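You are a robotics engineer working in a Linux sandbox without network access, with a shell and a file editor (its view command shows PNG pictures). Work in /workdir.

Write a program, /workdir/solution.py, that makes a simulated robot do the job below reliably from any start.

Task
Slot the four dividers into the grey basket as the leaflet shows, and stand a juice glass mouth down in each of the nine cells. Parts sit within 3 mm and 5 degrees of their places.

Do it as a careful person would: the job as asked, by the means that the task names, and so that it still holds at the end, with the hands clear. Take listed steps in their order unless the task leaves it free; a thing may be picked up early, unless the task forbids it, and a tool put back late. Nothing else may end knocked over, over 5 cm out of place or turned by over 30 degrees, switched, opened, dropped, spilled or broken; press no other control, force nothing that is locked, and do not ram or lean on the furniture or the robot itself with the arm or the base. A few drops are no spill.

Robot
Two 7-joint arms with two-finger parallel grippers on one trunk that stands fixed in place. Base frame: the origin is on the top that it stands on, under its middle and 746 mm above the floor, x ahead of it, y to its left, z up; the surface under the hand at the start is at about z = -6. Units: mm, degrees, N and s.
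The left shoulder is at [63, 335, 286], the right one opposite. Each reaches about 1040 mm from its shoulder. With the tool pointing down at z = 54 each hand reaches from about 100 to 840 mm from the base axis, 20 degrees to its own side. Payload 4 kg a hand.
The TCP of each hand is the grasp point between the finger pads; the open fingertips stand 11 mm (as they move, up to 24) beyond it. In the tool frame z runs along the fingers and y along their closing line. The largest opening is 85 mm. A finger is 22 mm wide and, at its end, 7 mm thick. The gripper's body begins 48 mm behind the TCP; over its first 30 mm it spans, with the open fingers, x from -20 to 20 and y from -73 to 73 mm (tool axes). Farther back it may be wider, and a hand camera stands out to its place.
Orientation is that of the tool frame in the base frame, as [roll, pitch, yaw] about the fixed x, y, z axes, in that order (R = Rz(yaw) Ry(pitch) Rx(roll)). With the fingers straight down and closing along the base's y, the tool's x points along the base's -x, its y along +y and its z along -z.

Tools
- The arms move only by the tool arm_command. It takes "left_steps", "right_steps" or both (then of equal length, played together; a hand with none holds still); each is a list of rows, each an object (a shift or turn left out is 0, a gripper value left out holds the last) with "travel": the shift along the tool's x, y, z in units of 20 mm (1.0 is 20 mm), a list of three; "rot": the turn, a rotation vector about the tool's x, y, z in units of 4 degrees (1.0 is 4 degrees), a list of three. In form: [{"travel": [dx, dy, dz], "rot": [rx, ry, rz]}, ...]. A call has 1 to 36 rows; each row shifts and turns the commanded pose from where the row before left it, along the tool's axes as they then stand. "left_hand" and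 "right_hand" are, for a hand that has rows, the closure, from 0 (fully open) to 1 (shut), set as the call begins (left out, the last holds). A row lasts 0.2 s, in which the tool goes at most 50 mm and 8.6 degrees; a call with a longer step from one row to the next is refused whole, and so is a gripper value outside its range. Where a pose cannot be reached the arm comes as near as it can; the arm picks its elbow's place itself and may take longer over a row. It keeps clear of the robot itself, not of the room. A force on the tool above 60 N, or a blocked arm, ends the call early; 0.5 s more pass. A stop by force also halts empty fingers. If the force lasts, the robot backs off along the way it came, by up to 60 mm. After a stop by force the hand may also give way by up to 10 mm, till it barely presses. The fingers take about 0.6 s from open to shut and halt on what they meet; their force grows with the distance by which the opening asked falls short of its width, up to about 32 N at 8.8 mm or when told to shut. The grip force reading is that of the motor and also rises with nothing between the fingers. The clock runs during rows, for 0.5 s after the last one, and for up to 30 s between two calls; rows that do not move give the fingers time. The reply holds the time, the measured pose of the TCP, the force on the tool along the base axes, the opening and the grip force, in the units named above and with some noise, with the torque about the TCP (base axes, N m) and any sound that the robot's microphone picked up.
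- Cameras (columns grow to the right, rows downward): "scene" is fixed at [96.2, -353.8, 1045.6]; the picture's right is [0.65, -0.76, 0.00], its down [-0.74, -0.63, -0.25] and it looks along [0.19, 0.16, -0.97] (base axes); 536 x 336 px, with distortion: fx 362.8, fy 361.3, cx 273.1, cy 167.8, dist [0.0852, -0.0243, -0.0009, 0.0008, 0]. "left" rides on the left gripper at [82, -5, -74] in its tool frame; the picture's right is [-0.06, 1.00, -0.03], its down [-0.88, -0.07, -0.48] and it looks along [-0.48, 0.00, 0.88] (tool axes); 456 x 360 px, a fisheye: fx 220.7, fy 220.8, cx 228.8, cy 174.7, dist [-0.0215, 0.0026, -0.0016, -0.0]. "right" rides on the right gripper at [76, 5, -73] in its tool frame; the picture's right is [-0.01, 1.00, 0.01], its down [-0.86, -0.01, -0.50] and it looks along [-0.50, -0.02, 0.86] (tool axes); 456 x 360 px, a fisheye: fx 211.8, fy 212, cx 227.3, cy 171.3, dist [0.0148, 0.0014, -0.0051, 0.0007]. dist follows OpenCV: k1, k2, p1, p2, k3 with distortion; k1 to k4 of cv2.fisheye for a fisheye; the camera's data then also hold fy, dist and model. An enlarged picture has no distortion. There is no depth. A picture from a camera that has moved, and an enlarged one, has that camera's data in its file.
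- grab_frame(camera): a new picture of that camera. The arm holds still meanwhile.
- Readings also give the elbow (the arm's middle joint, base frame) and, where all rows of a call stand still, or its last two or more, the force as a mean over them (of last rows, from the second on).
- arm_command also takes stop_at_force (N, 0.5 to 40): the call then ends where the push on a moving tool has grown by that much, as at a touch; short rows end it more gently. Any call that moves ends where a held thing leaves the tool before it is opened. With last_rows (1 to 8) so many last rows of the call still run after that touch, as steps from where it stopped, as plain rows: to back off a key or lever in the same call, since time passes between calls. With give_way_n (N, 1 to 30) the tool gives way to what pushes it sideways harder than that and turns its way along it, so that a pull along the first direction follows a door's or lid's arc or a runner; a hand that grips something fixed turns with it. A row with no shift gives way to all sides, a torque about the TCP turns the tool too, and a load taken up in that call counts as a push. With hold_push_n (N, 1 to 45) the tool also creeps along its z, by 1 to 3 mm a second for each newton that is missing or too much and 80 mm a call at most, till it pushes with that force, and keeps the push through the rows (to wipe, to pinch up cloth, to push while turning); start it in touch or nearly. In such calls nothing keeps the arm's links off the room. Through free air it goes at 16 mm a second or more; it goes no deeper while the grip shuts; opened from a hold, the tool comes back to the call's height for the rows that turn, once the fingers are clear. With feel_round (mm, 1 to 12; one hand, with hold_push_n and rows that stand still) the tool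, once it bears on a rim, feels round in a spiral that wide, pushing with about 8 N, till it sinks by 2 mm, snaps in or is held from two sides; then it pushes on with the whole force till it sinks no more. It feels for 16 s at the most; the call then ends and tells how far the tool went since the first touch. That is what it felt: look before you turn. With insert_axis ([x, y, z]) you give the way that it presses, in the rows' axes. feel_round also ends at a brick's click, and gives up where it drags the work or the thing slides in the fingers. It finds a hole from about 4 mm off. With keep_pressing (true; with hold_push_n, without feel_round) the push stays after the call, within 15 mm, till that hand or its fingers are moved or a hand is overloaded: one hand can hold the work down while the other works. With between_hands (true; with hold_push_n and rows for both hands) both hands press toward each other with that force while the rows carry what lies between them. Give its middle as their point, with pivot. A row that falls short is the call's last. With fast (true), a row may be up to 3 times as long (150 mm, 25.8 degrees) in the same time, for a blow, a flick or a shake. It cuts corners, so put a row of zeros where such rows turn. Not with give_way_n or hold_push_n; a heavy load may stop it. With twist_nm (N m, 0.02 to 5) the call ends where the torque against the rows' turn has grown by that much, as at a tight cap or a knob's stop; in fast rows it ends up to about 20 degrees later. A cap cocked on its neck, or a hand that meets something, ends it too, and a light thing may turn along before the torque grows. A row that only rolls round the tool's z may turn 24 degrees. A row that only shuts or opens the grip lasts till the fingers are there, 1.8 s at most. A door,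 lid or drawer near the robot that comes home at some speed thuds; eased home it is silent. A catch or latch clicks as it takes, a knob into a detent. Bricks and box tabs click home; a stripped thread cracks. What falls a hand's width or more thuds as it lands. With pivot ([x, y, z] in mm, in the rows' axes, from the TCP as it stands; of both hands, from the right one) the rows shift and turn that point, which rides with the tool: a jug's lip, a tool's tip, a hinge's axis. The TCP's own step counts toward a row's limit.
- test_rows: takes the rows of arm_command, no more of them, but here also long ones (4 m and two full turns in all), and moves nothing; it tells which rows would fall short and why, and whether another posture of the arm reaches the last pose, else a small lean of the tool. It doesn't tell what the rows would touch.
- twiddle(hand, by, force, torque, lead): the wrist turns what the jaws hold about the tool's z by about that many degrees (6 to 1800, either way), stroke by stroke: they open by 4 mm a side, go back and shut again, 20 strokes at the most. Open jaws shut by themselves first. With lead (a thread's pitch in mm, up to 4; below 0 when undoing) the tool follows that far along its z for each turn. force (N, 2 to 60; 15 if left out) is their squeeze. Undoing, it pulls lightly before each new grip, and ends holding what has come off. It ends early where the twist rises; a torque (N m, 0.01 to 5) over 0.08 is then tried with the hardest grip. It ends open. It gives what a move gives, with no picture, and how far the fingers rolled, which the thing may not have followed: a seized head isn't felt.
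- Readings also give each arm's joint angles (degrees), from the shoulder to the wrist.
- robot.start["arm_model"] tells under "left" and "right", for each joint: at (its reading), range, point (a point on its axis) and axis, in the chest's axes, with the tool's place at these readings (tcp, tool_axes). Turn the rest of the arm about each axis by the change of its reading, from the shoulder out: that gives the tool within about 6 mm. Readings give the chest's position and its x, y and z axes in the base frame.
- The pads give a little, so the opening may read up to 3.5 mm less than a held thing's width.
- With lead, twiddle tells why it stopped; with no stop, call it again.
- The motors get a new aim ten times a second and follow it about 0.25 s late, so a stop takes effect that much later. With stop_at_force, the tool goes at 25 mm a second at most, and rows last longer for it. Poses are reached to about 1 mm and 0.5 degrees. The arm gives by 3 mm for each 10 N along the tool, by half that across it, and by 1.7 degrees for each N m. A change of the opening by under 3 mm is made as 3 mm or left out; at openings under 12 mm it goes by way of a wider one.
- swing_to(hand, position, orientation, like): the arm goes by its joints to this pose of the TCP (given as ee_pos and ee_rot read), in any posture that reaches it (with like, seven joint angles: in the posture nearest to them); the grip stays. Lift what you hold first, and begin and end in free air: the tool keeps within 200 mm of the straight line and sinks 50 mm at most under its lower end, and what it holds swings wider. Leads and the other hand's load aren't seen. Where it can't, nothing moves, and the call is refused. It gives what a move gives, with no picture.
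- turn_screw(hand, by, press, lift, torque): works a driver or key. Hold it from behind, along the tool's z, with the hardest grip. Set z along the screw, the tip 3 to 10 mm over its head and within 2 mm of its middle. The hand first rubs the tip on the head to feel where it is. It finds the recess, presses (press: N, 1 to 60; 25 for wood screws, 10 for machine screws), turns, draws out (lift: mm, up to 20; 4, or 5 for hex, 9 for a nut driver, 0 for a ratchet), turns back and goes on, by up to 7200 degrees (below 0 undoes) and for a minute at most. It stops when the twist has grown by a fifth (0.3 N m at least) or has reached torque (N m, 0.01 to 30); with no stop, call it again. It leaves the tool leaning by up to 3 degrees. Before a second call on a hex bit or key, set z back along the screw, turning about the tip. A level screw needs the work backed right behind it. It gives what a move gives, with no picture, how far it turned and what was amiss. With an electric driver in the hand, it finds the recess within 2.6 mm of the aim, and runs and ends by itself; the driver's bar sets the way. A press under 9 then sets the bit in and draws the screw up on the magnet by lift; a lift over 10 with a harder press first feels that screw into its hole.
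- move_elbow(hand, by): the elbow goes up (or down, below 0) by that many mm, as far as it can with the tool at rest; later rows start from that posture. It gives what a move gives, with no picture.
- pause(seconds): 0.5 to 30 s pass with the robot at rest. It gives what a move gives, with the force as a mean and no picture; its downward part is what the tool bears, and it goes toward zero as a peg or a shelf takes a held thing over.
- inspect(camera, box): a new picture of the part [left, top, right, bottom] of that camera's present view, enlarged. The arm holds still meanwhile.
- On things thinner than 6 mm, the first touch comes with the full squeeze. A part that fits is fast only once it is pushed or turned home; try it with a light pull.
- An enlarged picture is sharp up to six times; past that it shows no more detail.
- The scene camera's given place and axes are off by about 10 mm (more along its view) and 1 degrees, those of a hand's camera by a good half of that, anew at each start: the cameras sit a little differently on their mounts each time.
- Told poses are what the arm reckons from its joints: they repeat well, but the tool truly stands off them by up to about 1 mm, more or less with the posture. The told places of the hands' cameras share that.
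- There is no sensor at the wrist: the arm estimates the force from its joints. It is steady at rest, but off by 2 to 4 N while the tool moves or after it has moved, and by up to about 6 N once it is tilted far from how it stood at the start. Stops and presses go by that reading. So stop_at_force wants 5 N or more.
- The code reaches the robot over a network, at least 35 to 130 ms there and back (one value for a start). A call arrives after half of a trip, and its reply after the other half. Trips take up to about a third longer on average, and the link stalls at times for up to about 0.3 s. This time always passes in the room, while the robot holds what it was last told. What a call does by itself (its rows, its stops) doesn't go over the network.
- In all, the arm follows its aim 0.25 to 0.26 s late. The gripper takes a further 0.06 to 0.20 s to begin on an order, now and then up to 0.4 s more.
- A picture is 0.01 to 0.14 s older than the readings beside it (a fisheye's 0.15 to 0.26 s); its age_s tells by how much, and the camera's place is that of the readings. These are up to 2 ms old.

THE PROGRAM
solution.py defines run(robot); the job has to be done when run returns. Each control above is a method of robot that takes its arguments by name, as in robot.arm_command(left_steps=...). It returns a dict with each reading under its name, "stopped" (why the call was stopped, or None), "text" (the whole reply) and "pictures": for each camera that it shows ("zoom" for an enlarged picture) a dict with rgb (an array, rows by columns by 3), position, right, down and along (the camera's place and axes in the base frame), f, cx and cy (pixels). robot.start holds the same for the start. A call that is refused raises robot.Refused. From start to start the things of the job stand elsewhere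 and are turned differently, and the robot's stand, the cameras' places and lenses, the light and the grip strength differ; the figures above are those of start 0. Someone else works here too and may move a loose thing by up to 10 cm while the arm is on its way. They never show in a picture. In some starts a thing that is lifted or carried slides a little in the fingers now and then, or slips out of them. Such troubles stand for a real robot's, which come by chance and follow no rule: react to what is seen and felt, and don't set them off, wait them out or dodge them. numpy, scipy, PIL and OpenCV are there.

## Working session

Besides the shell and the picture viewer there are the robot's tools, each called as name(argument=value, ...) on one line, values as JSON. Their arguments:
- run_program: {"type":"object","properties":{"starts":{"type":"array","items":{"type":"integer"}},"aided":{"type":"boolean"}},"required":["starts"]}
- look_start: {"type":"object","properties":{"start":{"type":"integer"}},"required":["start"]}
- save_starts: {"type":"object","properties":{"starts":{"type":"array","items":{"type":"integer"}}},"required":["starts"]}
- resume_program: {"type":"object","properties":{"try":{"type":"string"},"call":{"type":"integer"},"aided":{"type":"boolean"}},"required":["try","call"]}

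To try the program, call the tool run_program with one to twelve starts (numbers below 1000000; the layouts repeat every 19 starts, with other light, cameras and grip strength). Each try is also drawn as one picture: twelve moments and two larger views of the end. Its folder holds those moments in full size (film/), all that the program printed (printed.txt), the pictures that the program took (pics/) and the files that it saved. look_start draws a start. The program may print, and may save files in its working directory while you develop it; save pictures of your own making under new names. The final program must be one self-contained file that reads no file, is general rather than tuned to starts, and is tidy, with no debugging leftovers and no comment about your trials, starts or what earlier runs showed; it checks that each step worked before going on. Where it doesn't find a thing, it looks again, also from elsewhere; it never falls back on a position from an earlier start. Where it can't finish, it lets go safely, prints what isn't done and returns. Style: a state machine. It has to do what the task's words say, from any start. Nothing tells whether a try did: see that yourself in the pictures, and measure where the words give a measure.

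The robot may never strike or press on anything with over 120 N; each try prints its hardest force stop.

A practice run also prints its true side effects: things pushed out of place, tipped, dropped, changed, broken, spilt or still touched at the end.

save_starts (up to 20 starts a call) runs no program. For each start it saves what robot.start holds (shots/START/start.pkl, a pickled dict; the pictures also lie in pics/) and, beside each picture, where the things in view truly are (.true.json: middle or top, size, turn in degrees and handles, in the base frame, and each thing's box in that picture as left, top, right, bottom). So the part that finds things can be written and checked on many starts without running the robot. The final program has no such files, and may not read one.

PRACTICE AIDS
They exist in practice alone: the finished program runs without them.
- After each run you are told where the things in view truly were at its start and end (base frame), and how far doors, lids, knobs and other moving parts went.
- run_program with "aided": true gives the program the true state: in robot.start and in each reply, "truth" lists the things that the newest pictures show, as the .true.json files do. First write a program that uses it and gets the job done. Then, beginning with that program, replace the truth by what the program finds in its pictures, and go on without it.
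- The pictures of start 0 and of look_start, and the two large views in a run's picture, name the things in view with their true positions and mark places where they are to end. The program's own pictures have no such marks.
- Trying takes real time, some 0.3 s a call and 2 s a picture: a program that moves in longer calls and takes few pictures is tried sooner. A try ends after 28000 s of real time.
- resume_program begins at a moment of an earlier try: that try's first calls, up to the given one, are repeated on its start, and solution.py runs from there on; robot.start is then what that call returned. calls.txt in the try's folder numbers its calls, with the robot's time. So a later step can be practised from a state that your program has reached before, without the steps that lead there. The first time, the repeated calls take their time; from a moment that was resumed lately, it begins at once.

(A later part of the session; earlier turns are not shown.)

```bash
cd /workdir && cat parts/40_see.py
```

```text
# ---------------------------------------------------------------- pictures

FIELD_OF_VIEW = 60       # half angle within which a fisheye's picture is usable
PROFILE_STEP = 0.25      # dots between the samples across an outline
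FINEST = 0.4             # mm: the shapes of the kit are known no better
SEAT_PLAY = np.array([10, 10, 10, 1, 1, 1])   # of a camera on its bracket: shifts and turns


class Camera:
    """A hand camera, with what was learnt of its seat on the hand and of its colour casts."""

    def __init__(self, arm):
        self.arm = arm
        self.seat = np.zeros(6)
        self.casts = {}

    def look(self, *details):
        """The whole view, and an enlarged one for each set of places in `details` that it shows."""
        robot, side = self.arm.robot, self.arm.side
        self.arm.glide(self.arm.aim)
        views = [View(self, robot.grab_frame(camera=side)["pictures"][side])]
        for places in details:
            pixels = np.clip(views[0].project(places), 0, views[0].open.shape[::-1])
            if np.ptp(pixels, axis=0).min() > 20:
                box = [int(edge) for edge in (*pixels.min(0), *pixels.max(0))]
                views.append(View(self, robot.inspect(camera=side, box=box)["pictures"]["zoom"]))
        return views

    def move_over(self, place, twists, leans):
        """Take the camera to a place, with the hand twisted outward and leant by any of the given angles."""
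        tools = [pointing_down(place, 180 + self.arm.outward * twist, lean) for twist in twists for lean in leans]
        self.arm.reach([tool.shifted(-tool.R @ CAMERA_PLACE) for tool in tools],
                       extra=[abs(lean - leans[0]) for _ in twists for lean in leans])


class View:
    """One picture of a hand camera."""

    def __init__(self, camera, picture):
        axes = np.transpose([picture["right"], picture["down"], picture["along"]])
        self.camera, self.tool = camera, camera.arm.pose
        self.told = Pose(np.array(picture["position"], float), Rotation.from_matrix(axes).as_matrix())
        self.focal = np.array([picture["f"], picture.get("fy", picture["f"])])
        self.centre = np.array([picture["cx"], picture["cy"]]) - 0.25
        self.fisheye = picture.get("model") == "fisheye"
        self.lens = [*picture["dist"][3::-1], 1.0] if self.fisheye else None
        colours = cv2.GaussianBlur(np.float32(picture["rgb"]), (0, 0), 0.6) + 12
        self.open = self.unhidden(camera.arm, colours.shape[1::-1])
        self.shade = colours.mean(2)
        warm, cold = colours @ np.float32([2 / 3, 1 / 3, 0]), colours[..., 2]
        if self.fisheye not in camera.casts:
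            camera.casts[self.fisheye] = np.median((warm / cold)[self.open])
        cold = cold * camera.casts[self.fisheye]
        self.warmth, self.tint = np.log(warm / cold), warm - cold

    def grain(self):
        """Per pixel, the cosine and sine of twice the direction across edges, damped where there is only noise."""
        dy, dx = np.gradient([self.shade, self.tint], axis=(1, 2))
        xx, yy, xy = (cv2.GaussianBlur(a.sum(0), (0, 0), 0.9) for a in (dx * dx, dy * dy, dx * dy))
        return np.array([xx - yy, 2 * xy]) / (xx + yy + 2 * np.percentile((xx + yy)[self.open], 30) + 0.1)

    @property
    def pose(self):
        return self.told.nudged(self.camera.seat)

    def project(self, points, pose=None):
        local = (pose or self.pose).inverse() @ points
        angle = np.minimum(np.arctan2(length(local[..., :2]), local[..., 2]), 1.3)
        radius = angle * np.polyval(self.lens, angle ** 2) if self.fisheye else np.tan(angle)
        return self.centre + self.focal * unit(local[..., :2]) * radius[..., None]

    def unhidden(self, arm, size):
        """The pixels that show neither this hand nor the other arm."""
        flat = (np.indices(size).T - self.centre) / self.focal
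        radius = length(flat)[..., None]
        angle = radius / np.polyval(self.lens, np.minimum(radius, 1.2) ** 2) if self.fisheye else np.arctan(radius)
        rays = np.concatenate([unit(flat) * np.sin(angle), np.cos(angle)], 2)
        hidden = np.degrees(angle[..., 0]) > FIELD_OF_VIEW
        eye = self.tool.inverse() @ self.pose
        tool_rays = rays @ eye.R.T
        for x in (-13, -4, 5, 15):
            _, y, z = np.moveaxis(eye.p + tool_rays * (x - eye.p[0]) / np.minimum(tool_rays[..., :1], -1e-3), 2, 0)
            beside, behind = abs(y) - arm.width / 2, fingertip(arm.width) + 3 - z
            inner, outer = -2.5 - arm.width / 85 * np.maximum(behind - 45, 0), 12 + 2.5 * np.maximum(behind - 26, 0)
            hidden |= (behind > 0) & (beside > inner) & (beside < outer) | (z < -49)
        centres, radii, _ = arm.other.balls(arm.other.joints[None])
        for centre, radius in zip(self.pose.inverse() @ centres[0], radii + 10):
            hidden |= rays @ centre > np.sqrt(max(centre @ centre - radius ** 2, 0))
        return ~hidden

    def sample(self, layer, pixels):
        """A layer's values at the pixels; zero outside the picture."""
        return ndimage.map_coordinates(np.float32(layer), [pixels[..., 1], pixels[..., 0]], order=1)

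    def contrast(self, layer, pixels):
        """The slope of a layer along profiles, as a share of the brightness about there."""
        brightness = ndimage.maximum_filter1d(self.sample(self.shade, pixels), int(12 / PROFILE_STEP))
        return slope(self.sample(layer, pixels)) / (brightness + 10)

    def shows(self, pixels):
        return self.sample(self.open, pixels) > 0.99


# ---------------------------------------------------------------- the kit

def saturate(strength, half):
    strength = np.maximum(strength, 0)
    return strength / (strength + half)


def slope(profiles):
    return np.gradient(ndimage.gaussian_filter1d(profiles, 0.5 / PROFILE_STEP), PROFILE_STEP, axis=1)


def hold(kind, lean, depth, back=0.0):
    """The tool's pose in a thing's frame, with the fingers reaching `depth` down, `back` from its middle."""
    tips = pointing_down([lean * depth / 90 - back, 0, FINGER_WIDTH / 2 * np.sin(np.radians(lean)) - depth], 0, lean)
    return tips.shifted(-fingertip(kind.width) * tips.R[:, 2])


class Basket:
    """The frame of each kind of thing lies in the middle of its top, with z up. `scale` is the kit's size."""
    name = "basket"
    faint = 0.02

    def __init__(self, scale):
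        self.scale, self.half, self.height, self.wall = scale, 100 * scale, 54 * scale, 5 * scale

    def details(self, pose):
        """The sets of places that are worth enlarging."""
        return [corners(pose, self.half + 10)]

    def outline(self, eye):
        """Points of the outline as seen from `eye`, the directions along it, and those out of the thing."""
        outward = np.repeat([heading(yaw) for yaw in (0, 90, 180, 270)], 30, 0)
        along = np.cross(UP, outward)
        points = self.half * (outward + along * np.tile(np.linspace(-0.92, 0.92, 30), 4)[:, None])
        from_outside = ((eye - points) * outward).sum(1, keepdims=True) > -self.wall
        return points - self.wall * outward * from_outside, along, outward

    def edges(self, view, pixels):
        """How strong an edge of this kind is at each sample of profiles that run outward."""
        return abs(view.contrast(view.shade, pixels))

    def likeness(self, trace, pixels):
        """The rim shows as two edges, a wall's thickness apart, with none beyond them. The far one is its outline."""
        wall = unit(pixels[:, -1:] - pixels[:, :1]) * (self.wall * trace.px_per_mm)[:, None, None]
        from_outside = (abs(trace.points).max(1) < self.half - 1)[:, None, None]
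        inner, outer, beyond = (trace.view.contrast(trace.view.shade, pixels + (k + from_outside) * wall) for k in (-1, 0, 1))
        return (saturate(inner, 0.03) + saturate(np.maximum(outer, -outer / 3), 0.03) - saturate(abs(beyond), 0.03)) / 2

    def gap(self, points):
        """How far points in the thing's frame are beside or above it."""
        return np.maximum(abs(points[..., :2]).max(-1) - self.half, points[..., 2])


class Divider:
    faint = 0.025
    play = (10, 6, 4, 0, 0, 3)
    slack = (1.5, 6, 5, 0, 0, 3)
    leeway = (np.inf, 2.8, 4.5)

    def __init__(self, name, scale, warmths, notched_below):
        self.name, self.warmths = name, warmths
        self.half, self.width, self.height = 94 * scale, 2.8 * scale, 48 * scale
        self.chamfer = 0 if notched_below else 2 * scale
        self.snags = [self.height, self.height / 2] if notched_below else [self.height]
        self.turns, self.opening, self.widths = (0, 180), 22, (1.6, 7)
        self.balls = scale * np.array([[x, 0, -24, 26] for x in (-75, -25, 25, 75)])
        self.holds = [(abs(lean - 12) / 2, hold(self, lean, 24)) for lean in (0, 12, 24, 33, 42)]
        self.holds += [(19 + lean / 2, hold(self, lean, 24, 63 * scale)) for lean in (24, 33, 42)]

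    def details(self, pose):
        """The end on the camera's side, and the other one."""
        return [corners(pose @ level([x, 0, 0]), 22, self.height) for x in (self.half - 8, 8 - self.half)]

    def colour(self, warmth):
        return np.clip((warmth - self.warmths[0]) / (self.warmths[1] - self.warmths[0]), 0, 1)

    def outline(self, eye):
        halves, axes, pieces = np.array([self.half, self.width / 2, self.height / 2]), np.eye(3), []
        for along, count in enumerate((24, 8, 6)):
            across = np.delete(axes, along, 0)
            for signs in itertools.product((-1, 1), repeat=2):
                faces = across * np.array(signs)[:, None]
                middle = faces.sum(0) * (halves - self.chamfer * UP * (along == 1)) - UP * halves
                if np.prod(faces @ (eye - middle)) < 0:
                    spread = np.linspace(-1, 1, count + 2)[1:-1, None] * axes[along] * (halves - 0.5)
                    pieces.append(np.broadcast_arrays(middle + spread, axes[along], faces.sum(0)))
        return np.concatenate(pieces, 1)

    def edges(self, view, pixels):
        ends = ndimage.morphological_gradient(self.colour(view.sample(view.warmth, pixels)), (1, int(4 / PROFILE_STEP) + 1))
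        return -np.sign(self.warmths[1]) * view.contrast(view.tint, pixels) * ends

    def likeness(self, trace, pixels):
        return saturate(self.edges(trace.view, pixels), 0.06)

    def gap(self, points):
        return np.maximum((abs(points[..., :2]) - [self.half, self.width / 2]).max(-1), points[..., 2])


class Glass:
    name = "juice glass"
    faint = 0.01
    play = (7, 7, 5, 0, 0, 0)
    slack = (6, 6, 3, 0, 0, 0)
    leeway = (2.3, 2.3, np.inf)
    snags = ()

    def __init__(self, scale):
        self.top, self.half, self.height = 21 * scale, 26 * scale, 79 * scale
        self.taper = (self.half - self.top) / self.height
        self.width = 45 * scale
        self.turns, self.opening, self.widths = np.arange(0, 360, 22.5), self.width + 13, (self.width - 7, self.width + 5)
        self.balls = scale * np.array([[0, 0, -20, 27], [0, 0, -55, 27]])
        self.holds = [(0.6 * lean, hold(self, lean, 32 * scale - 7)) for lean in (0, 12, 24, 34)]

    def details(self, pose):
        return [corners(pose, self.half + 10, self.height)]

    def outline(self, eye):
        toward = np.arctan2(eye[1], eye[0])
        facing = np.arccos(np.clip((self.top - self.taper * eye[2]) / max(length(eye[:2]), 1e-6), -1, 1))
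        around = np.linspace(-np.pi, np.pi, 40, endpoint=False) + np.pi / 40
        depths = np.where(abs(around) < facing, self.height, 0)
        flank = np.linspace(0, self.height, int(min(30 * length(eye[:2]) / length(eye), 14) * np.sin(facing)) + 2)[1:-1]
        around = toward + np.concatenate([around, np.repeat([-facing, facing], len(flank))])
        depths = np.concatenate([depths, flank, flank])[:, None]
        outward = np.column_stack([np.cos(around), np.sin(around), 0 * around])
        along = np.vstack([np.cross(UP, outward[:40]), UP - self.taper * outward[40:]])
        ends = np.select([depths == 0, depths == self.height], [1, -1]) * UP
        return outward * (self.top + self.taper * depths) - UP * depths, along, outward + ends

    def edges(self, view, pixels):
        return np.hypot(view.contrast(view.shade, pixels), view.contrast(view.tint, pixels))

    def likeness(self, trace, pixels):
        """Glass is faint, so what counts is that an edge runs the right way."""
        view = trace.view
        x, y = unit(pixels[:, -1:] - pixels[:, :1]).transpose(2, 0, 1)
        edges = self.edges(view, pixels)
        crest = edges / (ndimage.maximum_filter1d(edges, int(5 / PROFILE_STEP)) + 1e-6)
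        return crest * (view.sample(view.grain[0], pixels) * (x * x - y * y) + view.sample(view.grain[1], pixels) * 2 * x * y)

    def gap(self, points):
        return np.maximum(length(points[..., :2]) - self.top + self.taper * points[..., 2], points[..., 2])


# ---------------------------------------------------------------- matching outlines

class Trace:
    """The part of a thing's outline that one view shows, with profiles across it.

    Offsets from the outline count in dots: pixels, or in a close view as many as make up `FINEST` mm.
    """

    def __init__(self, kind, pose, view):
        self.kind, self.view, eye = kind, view, view.pose
        points, along, outward = kind.outline(pose.inverse() @ eye.p)
        pixels, ahead, beyond = view.project(pose @ np.array([points, points + along, points + outward]), eye)
        normals = unit(ahead - pixels) @ [[0, -1], [1, 0]]
        growth = ((beyond - pixels) * normals).sum(1)
        shown = view.shows(pixels)
        self.share = shown.mean()
        self.dot = max(1.0, FINEST * view.focal[0] / length(pose.p - eye.p))
        self.points, self.pixels, self.px_per_mm = points[shown], pixels[shown], abs(growth[shown])
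        self.normals = (normals * np.sign(growth)[:, None])[shown]

    def profiles(self, reach):
        offsets = self.dot * np.arange(-reach, reach + PROFILE_STEP / 2, PROFILE_STEP)
        return self.pixels[:, None] + self.normals[:, None] * offsets[:, None]

    def offsets(self, places, eye=None):
        """How far outward the outline's points show when they are at these places."""
        return ((self.view.project(places, eye) - self.pixels) * self.normals).sum(-1) / self.dot

    def nearest_edges(self, reach):
        """Per point, the offset of the strongest edge within reach; NaN where there is none."""
        strength = self.kind.edges(self.view, self.profiles(reach + 1))[:, 4:-4]
        best = np.clip(strength.argmax(1), 1, strength.shape[1] - 2)
        before, peak, after = (strength[np.arange(len(best)), best + k] for k in (-1, 0, 1))
        fine = best + (after - before) / np.maximum(4 * peak - 2 * before - 2 * after, 1e-9)
        return np.where((peak > self.kind.faint) & (peak >= np.maximum(before, after)), fine * PROFILE_STEP - reach, np.nan)


@dataclass(frozen=True)
class Thing:
    """A thing as it was seen: how well its outline fits (0 to 1), and how many outlines' worth was in view."""
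    kind: object
    pose: Pose
    fit: float = 0.0
    shown: float = 0.0

    def gap(self, points):
        return self.kind.gap(self.pose.inverse() @ points)


def scan(kind, pose, views, span, near=None):
    """The best of a grid of poses within `span` (shifts and turns in the thing's frame) of `pose`.

    The pictures are read along profiles through the outline at `near`, if that is given.
    """
    traces = [trace for trace in (Trace(kind, near or pose, view) for view in views) if len(trace.points)]
    if not traces:
        return Thing(kind, pose)
    moves = np.diag(span)[np.flatnonzero(span)]
    moved = [pose, *(pose.nudged(move / 10) for move in moves)]
    offsets = np.hstack([trace.offsets(np.array([m @ trace.points for m in moved])) for trace in traces])
    effects = 10 * (offsets[1:] - offsets[0])
    reach = np.ceil((abs(offsets[0]) + abs(effects).sum(0)).max()) + 2
    likeness = np.vstack([kind.likeness(trace, trace.profiles(reach)) for trace in traces])
    counts = np.ceil(abs(effects).max(1) / 0.8)
    coarseness = max(1, (np.prod(2 * counts + 1) / 1e5) ** (1 / len(moves)))
    counts = np.ceil(counts / coarseness)
    likeness = ndimage.maximum_filter1d(likeness, 2 * int((0.8 * coarseness - 0.5) / PROFILE_STEP) + 1)
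    grid = np.stack(np.meshgrid(*(np.arange(-n, n + 1) / n for n in counts)), -1).reshape(-1, len(moves))
    columns = np.rint((offsets[0] + grid @ effects + reach) / PROFILE_STEP).astype(int)
    scores = likeness[np.arange(len(likeness)), columns].mean(1) - 0.005 * (grid ** 2).sum(1)
    return Thing(kind, pose.nudged(grid[scores.argmax()] @ moves), scores.max(), sum(trace.share for trace in traces))


def match(kind, pose, views, span):
    """Fit a thing's outline to the views, within about `span` of `pose`."""
    span = np.array(span, float)
    moves = np.diag(span / 4)[np.flatnonzero(span)]
    pose = scan(kind, pose, views, span, near=scan(kind, pose, views, span).pose).pose
    pose = scan(kind, pose, views, span / 4).pose
    traces = [trace for trace in (Trace(kind, pose, view) for view in views) if len(trace.points)]
    if not traces:
        return Thing(kind, pose)
    edges = np.concatenate([trace.nearest_edges(2) for trace in traces])
    eyes = [trace.view.pose for trace in traces]

    def misses(x):
        moved = pose.nudged(x @ moves)
        offsets = np.concatenate([trace.offsets(moved @ trace.points, eye) for trace, eye in zip(traces, eyes)])
        return np.concatenate([x / 4, (offsets - edges)[np.isfinite(edges)]])

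    best = least_squares(misses, np.zeros(len(moves)), bounds=(-1, 1), loss="cauchy", f_scale=0.5, xtol=1e-3, ftol=1e-4)
    fit = (abs(best.fun[len(moves):]) < 1).sum() / len(edges)
    return Thing(kind, pose.nudged(best.x @ moves), fit, sum(trace.share for trace in traces))
```

```bash
cd /workdir && cat parts/45_find.py dev/dbg2.py
```

```text
# ---------------------------------------------------------------- searching the bench

WORK_DEPTH = 540         # the basket stands wholly before this x, where the hands work under the shelves


def bench_grid(step, z):
    x, y = np.meshgrid(np.arange(60, 660, step), np.arange(-750, 750, step), indexing="ij")
    return np.stack([x, y, np.full(x.shape, z)], -1)


def chart(views, grids, layer):
    """The mean of a picture layer over the views that show each place of the grids."""
    total, shown = 0, 0
    for view in views:
        pixels = view.project(np.array(grids))
        total += view.sample(layer(view) * view.open, pixels).sum(0)
        shown += view.sample(view.open, pixels).sum(0)
    return total / np.maximum(shown, len(grids))


def footprints(kind, values, grid, yaws, border):
    """Poses, best first, at which the values are high within a thing's footprint and low in a border round it."""
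    step = grid[1, 0, 0] - grid[0, 0, 0]
    count = int((1.42 * kind.half + border[1]) / step)
    patch = np.moveaxis(np.mgrid[-count:count + 1, -count:count + 1, -1:0], 0, -1)[:, :, 0] * step
    scores = []
    for yaw in yaws:
        gap = kind.gap(patch @ turn(UP, yaw))
        inside, around = gap < step / 2, (gap > border[0]) & (gap < border[1])
        weights = np.float32(inside / inside.sum() - around / around.sum())
        scores.append(cv2.filter2D(np.float32(values), -1, weights, borderType=cv2.BORDER_CONSTANT))
    scores = np.array(scores)
    peaks = np.argwhere((scores > 0.15) & (scores == ndimage.maximum_filter(scores, 9, mode="wrap")))
    return [level(grid[i, j], yaws[k]) for k, i, j in peaks[np.argsort(-scores[tuple(peaks.T)])]]


def latticework(view):
    """How much each pixel looks like a part of something grey and dark that is full of small holes."""
    darkest, lightest = ndimage.minimum_filter(view.shade, 5), ndimage.maximum_filter(view.shade, 5)
    dark, busy = 1 - darkest / np.percentile(view.shade[view.open], 60), 0.92 - darkest / lightest
    return np.clip(3 * dark, 0, 1) * np.clip(8 * busy, 0, 1) * (abs(ndimage.uniform_filter(view.warmth, 7)) < 0.3)


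def spot_basket(views, kind, z):
    """The basket is the one large square of latticework. Its frame's x points away from the robot."""
    grid = bench_grid(5, z)
    lattice = chart(views, [grid], latticework) * (grid[..., 0] < WORK_DEPTH)
    found = footprints(kind, lattice, grid, range(-45, 45, 3), (5, 25))
    if not found:
        raise Trouble("the basket is not in view")
    return found[0]


def relocate(kind, pose, views, height_span):
    """The basket wherever it stands, with its frame turned as little as may be from `pose`."""
    rough = spot_basket(views, kind, pose.p[2])
    return match(kind, level(rough.p, pose.yaw + wrap(rough.yaw - pose.yaw, 90)), views, (16, 16, height_span, 0, 0, 7))


def calibrate(shots, guess):
    """Find the cameras' seats from their shots of the basket, each a whole and an enlarged view; gives the basket."""
    cameras = list(dict.fromkeys(views[0].camera for views in shots))
    kind = Basket(1.0)
    x = np.concatenate([guess.p, [guess.yaw, kind.half], *(camera.seat for camera in cameras)])
    starts = [relocate(kind, guess, views[:1], 36).pose for views in shots]
    for tolerance in (4.0, 1.5, 1.0):
        traces = [Trace(kind, match(kind, match(kind, start, views[-1:], [6, 6, 10, 0, 0, 2]).pose, views[-1:],
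                                    [1, 1, 2, 1.5, 1.5, 0.5]).pose, views[-1]) for start, views in zip(starts, shots)]
        edges = np.concatenate([trace.nearest_edges(2) for trace in traces])

        def misses(x):
            seats = dict(zip(cameras, x[5:].reshape(-1, 6)))
            offsets = [trace.offsets(level(x[:3], x[3]) @ (trace.points * x[4] / trace.kind.half),
                                     trace.view.told.nudged(seats[trace.view.camera])) for trace in traces]
            return np.concatenate([(np.concatenate(offsets) - edges)[np.isfinite(edges)],
                                   *(seat / SEAT_PLAY for seat in seats.values())])

        best = least_squares(misses, x, loss="cauchy", f_scale=tolerance, x_scale="jac")
        x = best.x
        for camera, seat in zip(cameras, x[5:].reshape(-1, 6)):
            camera.seat = seat
        kind, starts = Basket(x[4] / 100), [level(x[:3], x[3])] * len(shots)
    return Thing(kind, starts[0], (abs(best.fun[:5 - len(x)]) < 2).sum() / len(edges), len(shots))


def spot_trays(views, z):
    """The middles of the two largest patches of warm colour."""
    grid = bench_grid(10, z)
    beige = ndimage.gaussian_filter(chart(views, [grid], lambda view: np.clip(12 * view.warmth - 0.4, 0, 1)), 9, mode="constant")
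    peaks = np.argwhere((beige > 0.1) & (beige == ndimage.maximum_filter(beige, 25)))
    return [grid[i, j] for i, j in peaks[np.argsort(-beige[tuple(peaks.T)])][:2]]


def find_dividers(views, kind, z):
    """Upright dividers, with their tops at height z, show their colour all the way up in every view."""
    grid = bench_grid(2.5, z)
    colour = chart(views, [grid - depth * kind.height * UP for depth in (0.1, 0.35, 0.65, 0.85)],
                   lambda view: ndimage.maximum_filter(kind.colour(view.warmth), 3))
    found = []
    for pose in footprints(kind, colour ** 3, grid, range(0, 180, 2), (7, 15))[:60]:
        if all(thing.gap(pose.p) > 12 for thing in found):
            found.append(match(kind, pose, views, [25, 5, 0, 0, 0, 3]))
    return [thing for thing in found if thing.fit > 0.5 and thing.shown > 1.2]


def find_glasses(views, kind, z):
    """Glasses, with their bases at height z, show the same outline in every view."""
    grid = bench_grid(16, z).reshape(-1, 3)
    shown = np.transpose([view.shows(view.project(grid - kind.height / 2 * UP)) for view in views])
    candidates = [scan(kind, level(place), list(itertools.compress(views, seen)), [9, 9, 0, 0, 0, 0])
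                  for place, seen in zip(grid, shown) if seen.sum() > 1]
    found = []
    for thing in sorted(candidates, key=lambda thing: -thing.fit):
        if thing.fit > 0.15 and thing.shown > 1 and all(other.gap(thing.pose.p) > kind.half for other in found):
            closer = scan(kind, thing.pose, views, [4, 4, 3, 0, 0, 0])
            fitted = match(kind, closer.pose, views, [2, 2, 0, 0, 0, 0])
            if closer.fit * fitted.fit > 0.22 and fitted.shown > 1:
                found.append(replace(fitted, fit=closer.fit * fitted.fit))
    return found

np.set_printoptions(suppress=True,precision=1,linewidth=200)
import pickle,time as _t,sys as _s
LOG=[];MATCH=[]
class Spy:
    def __init__(s,robot): s.r=robot;s.start=robot.start;s.Refused=robot.Refused;s.last=robot.start;s.f=open('trace.txt','w');s.n=0;s.tag='';s.truth=[]
    def __getattr__(s,name):
        def call(**kw):
            s.n+=1
            side=kw.get('hand') or kw.get('camera') or ('left' if 'left_steps' in kw else 'right')
            try: r=getattr(s.r,name)(**kw)
            except s.Refused as e:
                print(s.n,name,side,'REFUSED',e,np.array(kw.get('position',0)),np.array(kw.get('like',0)),file=s.f,flush=True);raise
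            extra=[l[:110] for l in r['text'].split('\n') if not l.startswith(('left_','right_','time','chest','left joints','right joints','head pan','stops so far','taken','hardest'))]
            if 'time' in r:
                s.last=r
                print(s.n,name[:5],side,'t',r['time'],np.array(r[side+'_ee_pos']),np.array(r[side+'_ee_rot']),'F',np.array(r[side+'_ft_force']),'w',r[side+'_grip_width'],*(['dq',np.abs(np.array(r[side+'_joint angles'])-kw['like']).max().round(),np.array(r[side+'_joint angles']).round().astype(int),np.array(r[side+'_elbow']).round().astype(int)] if name=='swing_to' else ['T',(np.array(r[side+'_ft_torque'])*100).astype(int)]),*extra,file=s.f,flush=True)
            elif r['pictures']:
                s.truth=r.get('truth') or (s.truth if name=='inspect' else [])
                LOG.append(dict(n=s.n,tag=s.tag,side=side,zoom=name=='inspect',read={k:v for k,v in s.last.items() if k.startswith(('left_','right_','time'))},pic=list(r['pictures'].values())[0],truth=r.get('truth')))
                print(s.n,'pic',len(LOG)-1,file=s.f,flush=True)
            else: print(s.n,name,side,*extra,file=s.f,flush=True)
            return r
        return call
def note(*a): print('   #',*a,file=SPY.f,flush=True)
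_vi=View.__init__
def _v(s,*a): _vi(s,*a);s.ix=len(LOG)-1
View.__init__=_v
def _true(th,T):
    nm='glass basket' if th.kind.name=='basket' else th.kind.name
    P=[level([*t['centre'][:2],t['foot_top_z'][1]],t['yaw']) for t in T or [] if t['name']==nm]
    if not P: return ''
    b=min(P,key=lambda b:length(b.p-th.pose.p));return 'err %s %.1f'%((th.pose.p-b.p)@th.pose.R,0 if 'juice' in nm else wrap(th.pose.yaw-b.yaw,90))
_match=match
def match(kind,pose,views,span,*a,**k):
    th=_match(kind,pose,views,span,*a,**k);who=_s._getframe(1).f_code.co_name
    if who not in('relocate','calibrate','find_glasses','find_dividers','find','<listcomp>'):
        note('MATCH',SPY.tag,who,kind.name.replace(' ','_'),'d',pose.inverse()@th.pose.p,Rotation.from_matrix(pose.R.T@th.pose.R).as_rotvec(degrees=True),'fit %.2f shown %.1f'%(th.fit,th.shown),_true(th,LOG[views[0].ix]['truth']))
        MATCH.append(dict(tag=SPY.tag,who=who,kind=kind.name,pose=(pose.p,pose.R),got=(th.pose.p,th.pose.R),fit=th.fit,views=[v.ix for v in views],span=list(span),basket=(JOB.basket.pose.p,JOB.basket.pose.R),slot=JOB.slots.index(JOB.slot) if JOB.slot else None))
    return th
def _wrap(name):
    f=getattr(Job,name)
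    def g(s):
        SPY.tag=name;note('STATE',name,s.slot and s.slot.name,'cpu %.0f'%_t.process_time())
        try: r=f(s)
        except Trouble as e: note('TROUBLE',name,e,'high',s.seat and s.hold and round(s.arm.pose.p[2]-(s.basket.pose@s.seat@s.hold).p[2],1));print('call',SPY.n,end=' ');raise
        if name=='calibrate':
            note('CAL scale %.3f fit %.2f'%(s.basket.kind.scale,s.basket.fit),[t['size'][0]/200 for t in SPY.truth if t['name']=='glass basket'],_true(s.basket,SPY.truth),*[c.seat for c in s.cameras.values()],'trays',*s.unsearched[:2])
        if name=='align' and INJECT: x,p=INJECT.pop(0);s.hold=level([x,0,0]).nudged([0,0,-12,0,p,0]).nudged([0,0,12,0,0,0])@s.hold;note('INJECT',x,p)
        if name=='verify' and not s.slot.filled: note('DOUBT',s.slot.name);print('doubt',end=' ')
        if name=='inspect' and any(s.in_basket(t.pose.p) for t in s.loose): note('REDO',[x.name for x in s.slots if x.tries and not x.filled]);print('redo',end=' ')
        if name=='search': note('LOOSE',len(s.loose),*['%s %s f%.2f;'%(t.kind.name[0],t.pose.p.round().astype(int),t.fit) for t in s.loose])
        if name=='approach': note('PLAN',s.arm.side,s.part.pose.p,round(s.part.pose.yaw),'lean',round(np.degrees(np.arcsin(s.hold.R[2,0]))),s.hold.p)
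        return r
    setattr(Job,name,g)
for _x in State:
    if _x.name!='DONE': _wrap(_x.name.lower())
INJECT=[]
_lg=Job.let_go
def _l(s):
    if SPY.tag=='insert': t=s.basket.pose@s.seat;note('SEAT',s.slot.name.replace(' ','_'),(s.arm.pose.p-(t@s.hold).p)@t.R)
    _lg(s)
Job.let_go=_l
def run(robot):
    global SPY,JOB
    SPY=Spy(robot);JOB=Job(SPY)
    try:
        JOB.run()
        if EXTRA: EXTRA(JOB)
    finally: pickle.dump(dict(start=robot.start,log=LOG,match=MATCH,seats={a.side:c.seat for a,c in JOB.cameras.items()},casts={a.side:c.casts for a,c in JOB.cameras.items()},scale=JOB.basket and JOB.basket.kind.scale),open('log.pkl','wb'))
def EXTRA(j):
    a=j.arm;SPY.tag='leaflet';B=j.basket.pose.p
    try:
        a.reach([pointing_down([max(B[0]-60,230),B[1],260],180,-20)]);j.cameras[a].look(corners(level([B[0]+290,B[1],260]),190,260))
    except Trouble as e: pass
```

```bash
cd /workdir && cat parts/50_job.py
```

```text
# ---------------------------------------------------------------- the job

CELL_PITCH = 63.5        # at the kit's nominal size
TRAY_FLOOR = 4           # above the bench
HOVER = 65               # how far over a thing's place the hand stands to look at it
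JAMMED = 13              # a part that bears higher than this over its seat has not gone in
MOST_TROUBLES = 16


class State(Enum):
    SURVEY = auto()
    CALIBRATE = auto()
    CHOOSE = auto()
    SEARCH = auto()
    APPROACH = auto()
    CONFIRM = auto()
    GRASP = auto()
    CARRY = auto()
    ALIGN = auto()
    INSERT = auto()
    VERIFY = auto()
    INSPECT = auto()
    RECOVER = auto()
    RETIRE = auto()
    DONE = auto()


@dataclass(eq=False)
class Slot:
    """Where one part belongs, in the basket's frame."""
    name: str
    kind: object
    pose: Pose
    tries: int = 0
    filled: bool = False


def leaflet(scale):
    """The slots in the leaflet's order: blue dividers from side to side, yellow ones across them, then the rows."""
    blue = Divider("long divider", scale, warmths=(-0.1, -0.4), notched_below=False)
    yellow = Divider("cross divider", scale, warmths=(0.33, 0.6), notched_below=True)
    glass, pitch = Glass(scale), CELL_PITCH * scale
    return [Slot("far long divider", blue, level([pitch / 2, 0, 0], 90)),
            Slot("near long divider", blue, level([-pitch / 2, 0, 0], 90)),
            Slot("right cross divider", yellow, level([0, -pitch / 2, 0])),
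            Slot("left cross divider", yellow, level([0, pitch / 2, 0])),
            *(Slot(f"{row} {column} glass", glass, level([i * pitch, j * pitch, glass.height - blue.height]))
              for i, row in ((1, "far"), (0, "middle"), (-1, "near"))
              for j, column in ((-1, "right"), (0, "centre"), (1, "left")))]


class Job:
    """The state machine. Each state is a method that gives the next state, or raises Trouble."""

    def __init__(self, robot):
        self.robot, self.room = robot, Room()
        self.arms = left, right = Arm(robot, "left", self.room), Arm(robot, "right", self.room)
        left.other, right.other = right, left
        self.cameras = {arm: Camera(arm) for arm in self.arms}
        self.troubles = 0
        self.basket = None
        self.slots = []
        self.loose = []          # the parts that were seen outside their slots
        self.unsearched = []     # places to look for more, the likeliest first
        self.bearings = itertools.cycle((135, 45, 120, 60, 150, 30))
        self.inspection_due = False
        self.arm = left          # the arm at work, ...
        self.slot = None         # ... the slot that it is filling, ...
        self.part = None         # ... the part for that, where it stood, turned to face the hand's camera, ...
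        self.hold = None         # ... the tool's pose in that part's frame, ...
        self.seat = None         # ... and that frame's place in the basket's

    def run(self):
        state = State.SURVEY
        while state is not State.DONE:
            try:
                state = getattr(self, state.name.lower())()
            except (Trouble, self.robot.Refused) as trouble:
                print(f"{state.name.lower()}: {trouble}")
                self.troubles += 1
                if state is State.RETIRE:
                    break
                state = State.RECOVER if self.troubles < MOST_TROUBLES else State.RETIRE
        missing = [slot.name for slot in self.slots if not slot.filled] if self.slots else ["all parts"]
        print("Not done: " + ", ".join(missing) if missing else "Done: all dividers and glasses are in their places.")

    # What the states share.

    @property
    def bench(self):
        return self.basket.pose.p[2] - self.basket.kind.height

    @property
    def carry_height(self):
        return self.bench + 160 + 0.7 * self.slot.kind.height

    @property
    def hover(self):
        """A leaning hand stands higher over a divider, to see the far end past its own palm."""
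        lean = np.degrees(np.arcsin(self.hold.R[2, 0]))
        return HOVER + (2.2 * max(lean - 15, 0) if isinstance(self.slot.kind, Divider) else 0)

    def in_basket(self, place, margin=0):
        return self.basket.gap(place * [1, 1, 0]) < margin

    def overlook(self, place, height, details):
        """Shots of a place on the bench from two sides above it."""
        shots, camera = [], self.cameras[self.arm]
        aside = 65 * heading(self.basket.pose.yaw + next(self.bearings))
        for side in (aside, -aside):
            self.arm.rise()
            camera.move_over([*place[:2], self.bench + height] + side, range(-30, 300, 15), (20, 30, 10))
            shots.append(camera.look(*details))
        return shots

    def study(self, *details):
        return self.cameras[self.arm].look(*details)[1:]

    def crowding(self, tools, things):
        """Per tool pose, a cost for how near the open fingers come to the things."""
        points = np.array([tool @ finger_points(self.slot.kind.opening) for tool in tools])
        gaps = np.min([np.full(len(tools), 10.0), *(thing.gap(points).min(1) for thing in things)], 0)
        return 3 * (10 - gaps) + 150 * (gaps < 2)

    def neighbours(self):
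        """The parts in the basket that stand as high as the one for the present slot."""
        return [Thing(slot.kind, self.basket.pose @ slot.pose) for slot in self.slots
                if slot.filled and slot.kind is self.slot.kind]

    def seats(self):
        """The ways round in which the part may sit in its slot."""
        return [self.slot.pose @ level([0, 0, 0], yaw) for yaw in self.slot.kind.turns]

    def plans(self, arm, part):
        """Ways for an arm to take a part to the slot, as (cost, arm, the part's frame, hold, posture over it)."""
        frames = [part.pose @ level([0, 0, 0], yaw) for yaw in part.kind.turns]
        around = [self.basket, *self.neighbours(), *self.loose]
        trespass = length((part.pose.p - arm.other.kinematics.shoulder)[:2]) < 300
        for awkwardness, hold in part.kind.holds:
            grasps = [frame @ hold for frame in frames]
            releases = [self.basket.pose @ seat @ hold for seat in self.seats()]
            costs, postures = arm.options(grasps, self.carry_height)
            end_costs, ends = arm.options(releases, self.carry_height)
            end_costs += self.crowding(releases, self.neighbours())[:, None]
            costs += (end_costs.ravel() + arm.effort(postures[:, :, None], ends.reshape(-1, 7))).min(2)
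            costs += 0.3 * arm.effort(postures, arm.joints) + self.crowding(grasps, around)[:, None]
            costs += awkwardness + 20 * (arm is not self.arm) + 60 * trespass
            for k, (row, choices) in enumerate(zip(costs.reshape(-1, len(SWIVELS)), postures.reshape(-1, len(SWIVELS), 7))):
                if np.isfinite(row.min()):
                    yield row.min(), arm, frames[k // 2], hold, choices[row.argmin()]

    def holding(self):
        return len(self.arm.load) > 0 and self.arm.width > 1.5

    def check_hold(self):
        if not self.slot.kind.widths[0] < self.arm.width < self.slot.kind.widths[1]:
            raise Trouble(f"the fingers do not hold the {self.slot.kind.name}")

    def let_go(self):
        """Open just wide enough to come clear of the part, draw back, and open fully."""
        self.arm.grip(max(self.slot.kind.opening - 2, self.arm.width))
        self.arm.load, self.part = NO_LOAD, None
        self.arm.glide(self.arm.aim.raised(np.clip(self.carry_height - self.arm.aim.p[2], 0, self.hover)), step=15)
        self.arm.grip(WIDE_OPEN)

    def put_back(self):
        """Stand the held part where it was taken from."""
        grasp = self.part.pose @ self.hold
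        self.arm.rise(step=10)
        self.arm.reach([grasp], self.carry_height)
        self.arm.glide(grasp.raised(-8), step=4, touch=8)
        self.let_go()

    def track_basket(self, views):
        """The basket as the views show it; it counts as shifted only where that fits clearly better."""
        kind, pose = self.basket.kind, self.basket.pose
        return max((match(kind, pose, views, span) for span in ((2, 2, 1.5, 0, 0, 0.4), (7, 7, 3, 0, 0, 3))),
                   key=lambda seen: seen.fit - 0.03 * length(seen.pose.p - pose.p))

    def see_basket(self, views):
        basket = self.track_basket(views)
        if basket.fit < 0.35:
            raise Trouble("the basket is not where it was")
        self.basket = basket

    def judge(self, slot, views):
        """The part in a slot, seated or perched, or None. If it is seen, note whether it sits well."""
        kind, place = slot.kind, self.basket.pose @ slot.pose
        seated = match(kind, place, views, kind.slack)
        perched = match(kind, place.raised(22), views, (8, 5, 26, 0, 14, 0))
        seen = perched if perched.fit > seated.fit + 0.17 else seated
        if seen.fit < 0.45:
            return None
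        miss = length((place.inverse() @ seen.pose.p) / kind.leeway)
        slot.filled = place.angle_to(seen.pose) < 2 and miss < min(0.9 + 0.1 * slot.tries, 1.3)
        return seen

    # The states.

    def survey(self):
        """Find the basket roughly."""
        views = []
        for arm in sorted(self.arms, key=lambda arm: arm.outward * arm.pose.p[1]):
            place = [235, arm.outward * (110 + 70 * (self.troubles % 4)), 300]
            arm.reach([pointing_down(place, 180 + arm.outward * twist) for twist in (0, 15, 45)], extra=[0, 0, 30])
            views += self.cameras[arm].look()
        kind = Basket(1.0)
        self.basket = Thing(kind, spot_basket(views, kind, kind.height / 2).raised(kind.height / 2))
        self.room.middle = self.basket.pose.p
        return State.CALIBRATE

    def calibrate(self):
        """Measure the basket, and how the cameras sit on the hands, from many sides."""
        shots, guess = [], self.basket.pose
        for arm in self.arms:
            for twist, lean, height in ((0, 0, 230), (0, 35, 300), (90, 35, 230), (90, 5, 180), (180, 15, 210)):
                place = guess.p + height * UP + (35 - 2.2 * lean) * heading(180 + arm.outward * twist)
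                try:
                    self.cameras[arm].move_over(place, (twist, twist + 15, twist - 15), (lean,))
                except Trouble:
                    continue
                shots.append(self.cameras[arm].look(corners(guess, 125 if shots else 140)))
                if len(shots) == 1:
                    guess = spot_basket(shots[0][:1], self.basket.kind, guess.p[2])
            if sum(views[0].camera.arm is arm for views in shots) < 3:
                raise Trouble(f"the {arm.side} camera gets too few views of the basket")
        self.arm = self.arms[-1]
        self.basket = calibrate(shots, guess)
        if self.basket.fit < 0.6 or abs(self.basket.kind.scale - 1) > 0.15:
            raise Trouble("the views of the basket disagree")
        self.slots = leaflet(self.basket.kind.scale)
        trays = spot_trays([views[0] for views in shots], self.bench)
        self.unsearched = 2 * sorted(trays, key=lambda place: -place[1] * self.arm.outward)
        self.unsearched += [np.array([x, self.basket.pose.p[1] + y, self.bench])
                            for y in (300, -300, 150, -150, 420, -420) for x in (400, 220)]
        return State.CHOOSE

    def choose(self):
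        """Take up the first slot that is still empty."""
        if self.inspection_due:
            return State.INSPECT
        self.slot = next((slot for slot in self.slots if not slot.filled), None)
        if self.slot is None:
            return State.RETIRE
        if any(thing.kind is self.slot.kind for thing in self.loose):
            return State.APPROACH
        return State.SEARCH if self.unsearched else State.RETIRE

    def search(self):
        """Look for loose parts at the next likely place."""
        place = self.unsearched.pop(0)
        self.arm = self.arms[0] if place[1] > 0 else self.arms[1]
        quarters = [corners(level([place[0] + x, place[1] + y, self.bench + 45]), 98) for x in (-92, 92) for y in (-92, 92)]
        views = [view for shot in self.overlook(place, 320, quarters) for view in shot[1:]]
        found = []
        for kind in dict.fromkeys(slot.kind for slot in self.slots if not slot.filled):
            finder = find_glasses if isinstance(kind, Glass) else find_dividers
            found += finder(views, kind, self.bench + TRAY_FLOOR + kind.height)
        found = [thing for thing in found if not self.in_basket(thing.pose.p)]
        self.loose = found + [old for old in self.loose if all(length(old.pose.p - new.pose.p) > 25 for new in found)]
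        return State.CHOOSE

    def approach(self):
        """Take the better arm over a loose part, in a posture from which it can also reach the slot."""
        part = max((thing for thing in self.loose if thing.kind is self.slot.kind),
                   key=lambda thing: (self.in_basket(thing.pose.p), thing.pose.p[0]))
        self.loose = [thing for thing in self.loose if thing is not part]
        self.arm.rise()
        plans = list(self.plans(self.arm, part))
        if all(plan[0] > 45 for plan in plans):
            plans += self.plans(self.arm.other, part)
        self.unsearched.insert(0, part.pose.p)
        for _, self.arm, frame, self.hold, posture in sorted(plans, key=lambda plan: plan[0])[:8]:
            grasp = frame @ self.hold
            if self.arm.travel(posture, grasp.raised(self.carry_height - grasp.p[2])) and self.arm.can_glide(grasp):
                self.part = replace(part, pose=frame)
                del self.unsearched[0]
                return State.CONFIRM
        raise Trouble(f"no arm finds a way to the {part.kind.name}")

    def confirm(self):
        """See from close by that the part is still there, and exactly where."""
        kind, frame = self.part.kind, self.part.pose
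        self.arm.glide((frame @ self.hold).raised(self.hover), opening=WIDE_OPEN)
        seen = match(kind, frame, self.study(*kind.details(frame)), kind.play)
        if seen.fit < 0.5:
            raise Trouble(f"the {kind.name} is not where it was")
        self.part = seen
        return State.GRASP

    def grasp(self):
        kind, grasp = self.part.kind, self.part.pose @ self.hold
        self.arm.glide(grasp.raised(35), opening=kind.opening)
        if self.arm.glide(grasp, step=5, touch=10):
            raise Trouble(f"the fingers met something beside the {kind.name}")
        shortfall = (self.arm.pose.p - grasp.p) @ self.part.pose.R
        self.hold = self.hold.shifted(shortfall * [1, 0, 1])
        self.arm.grip(0)
        self.check_hold()
        self.arm.load = np.column_stack([self.hold.inverse() @ kind.balls[:, :3], kind.balls[:, 3]])
        return State.CARRY

    def carry(self):
        self.arm.glide(self.arm.aim.raised(25), step=8)
        self.arm.glide(self.arm.aim.raised(self.carry_height - self.arm.aim.p[2]))
        self.check_hold()
        seats = self.seats()
        releases = [self.basket.pose @ seat @ self.hold for seat in seats]
        self.seat = seats[self.arm.reach(releases, self.carry_height, self.crowding(releases, self.neighbours()))]
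        self.check_hold()
        return State.ALIGN

    def align(self):
        """See the basket, and how the part sits in the fingers, from right above the slot."""
        kind = self.slot.kind
        self.arm.glide((self.basket.pose @ self.seat @ self.hold).raised(self.basket.kind.height + 25))
        held = self.arm.pose @ self.hold.inverse()
        views = self.study(*self.basket.kind.details(self.basket.pose), kind.details(held)[0])
        self.see_basket(views)
        self.check_hold()
        seen = match(kind, held.raised(-7), views, (1.5, 2, 12, 0, 0, 0))
        if seen.fit > 0.5:
            self.hold = self.hold.shifted(-np.clip(held.inverse() @ seen.pose.p, [0, -1.5, -20], [0, 1.5, 5]))
        return State.INSERT

    def insert(self):
        """Lower the part till it bears. A divider has little play, and is jiggled past the rim and the notches."""
        release = self.basket.pose @ self.seat @ self.hold
        self.slot.tries += 1
        self.arm.glide(release.raised(self.basket.kind.height + 20))
        for snag in self.slot.kind.snags:
            jiggle = [release.shifted(swing * heading(release.yaw) + (snag + height) * UP)
                      for height, swing in zip(np.arange(6, -7, -0.75), itertools.cycle((2.2, -2.2)))]
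            self.arm.glide(release.raised(snag + 7), *jiggle, release.raised(snag - 7), step=2.3, touch=15)
        self.arm.glide(release.raised(-10), step=2.5, touch=8)
        self.check_hold()
        if self.arm.pose.p[2] - release.p[2] > JAMMED:
            raise Trouble(f"the {self.slot.name} does not go in")
        self.let_go()
        return State.VERIFY

    def verify(self):
        """See that the part sits in its slot. In doubt, and after the last of a kind, an inspection follows."""
        slot, self.inspection_due = self.slot, True
        views = self.study(*self.basket.kind.details(self.basket.pose), *slot.kind.details(self.basket.pose @ self.seat))
        self.see_basket(views)
        self.judge(slot, views[1:])
        self.inspection_due = not slot.filled or all(other.filled for other in self.slots if other.kind is slot.kind)
        return State.CHOOSE

    def inspect(self):
        """Look over the basket and the latest kind of parts in it. A part that is seen off its place counts as loose."""
        shots = self.overlook(self.basket.pose.p, 295, [corners(self.basket.pose.raised(30), self.basket.kind.half + 8, 30)])
        whole, views = [shot[0] for shot in shots], [shot[-1] for shot in shots]
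        if self.track_basket(views).fit < 0.35:
            self.basket = relocate(self.basket.kind, self.basket.pose, whole, 0)
        self.see_basket(views)
        for view in views:
            view.told = self.basket.pose @ self.track_basket([view]).pose.inverse() @ view.told
        self.loose = [thing for thing in self.loose if not self.in_basket(thing.pose.p)]
        for slot in self.slots:
            if slot.kind is self.slot.kind and slot.tries:
                seen = self.judge(slot, views)
                if seen and not slot.filled:
                    self.loose.append(seen)
        self.inspection_due = False
        return State.CHOOSE

    def recover(self):
        """Empty the hand, and see anew how things stand where it went wrong."""
        if not self.slots:
            return State.SURVEY
        if self.part is None:
            return State.CHOOSE
        self.inspection_due |= self.in_basket(self.arm.pose.p, 40)
        if self.holding():
            self.put_back()
        else:
            self.let_go()
        self.unsearched.insert(0, self.arm.pose.p)
        return State.SEARCH

    def retire(self):
        """Set down what the hand still holds, and take both arms aside."""
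        if self.holding():
            try:
                self.put_back()
            except Trouble:
                self.arm.glide(self.arm.aim.raised(self.bench - self.arm.aim.p[2]), step=4, touch=8)
        if self.part is not None:
            self.let_go()
        for arm in (self.arm, self.arm.other):
            arm.park()
        return State.DONE


def run(robot):
    Job(robot).run()
```

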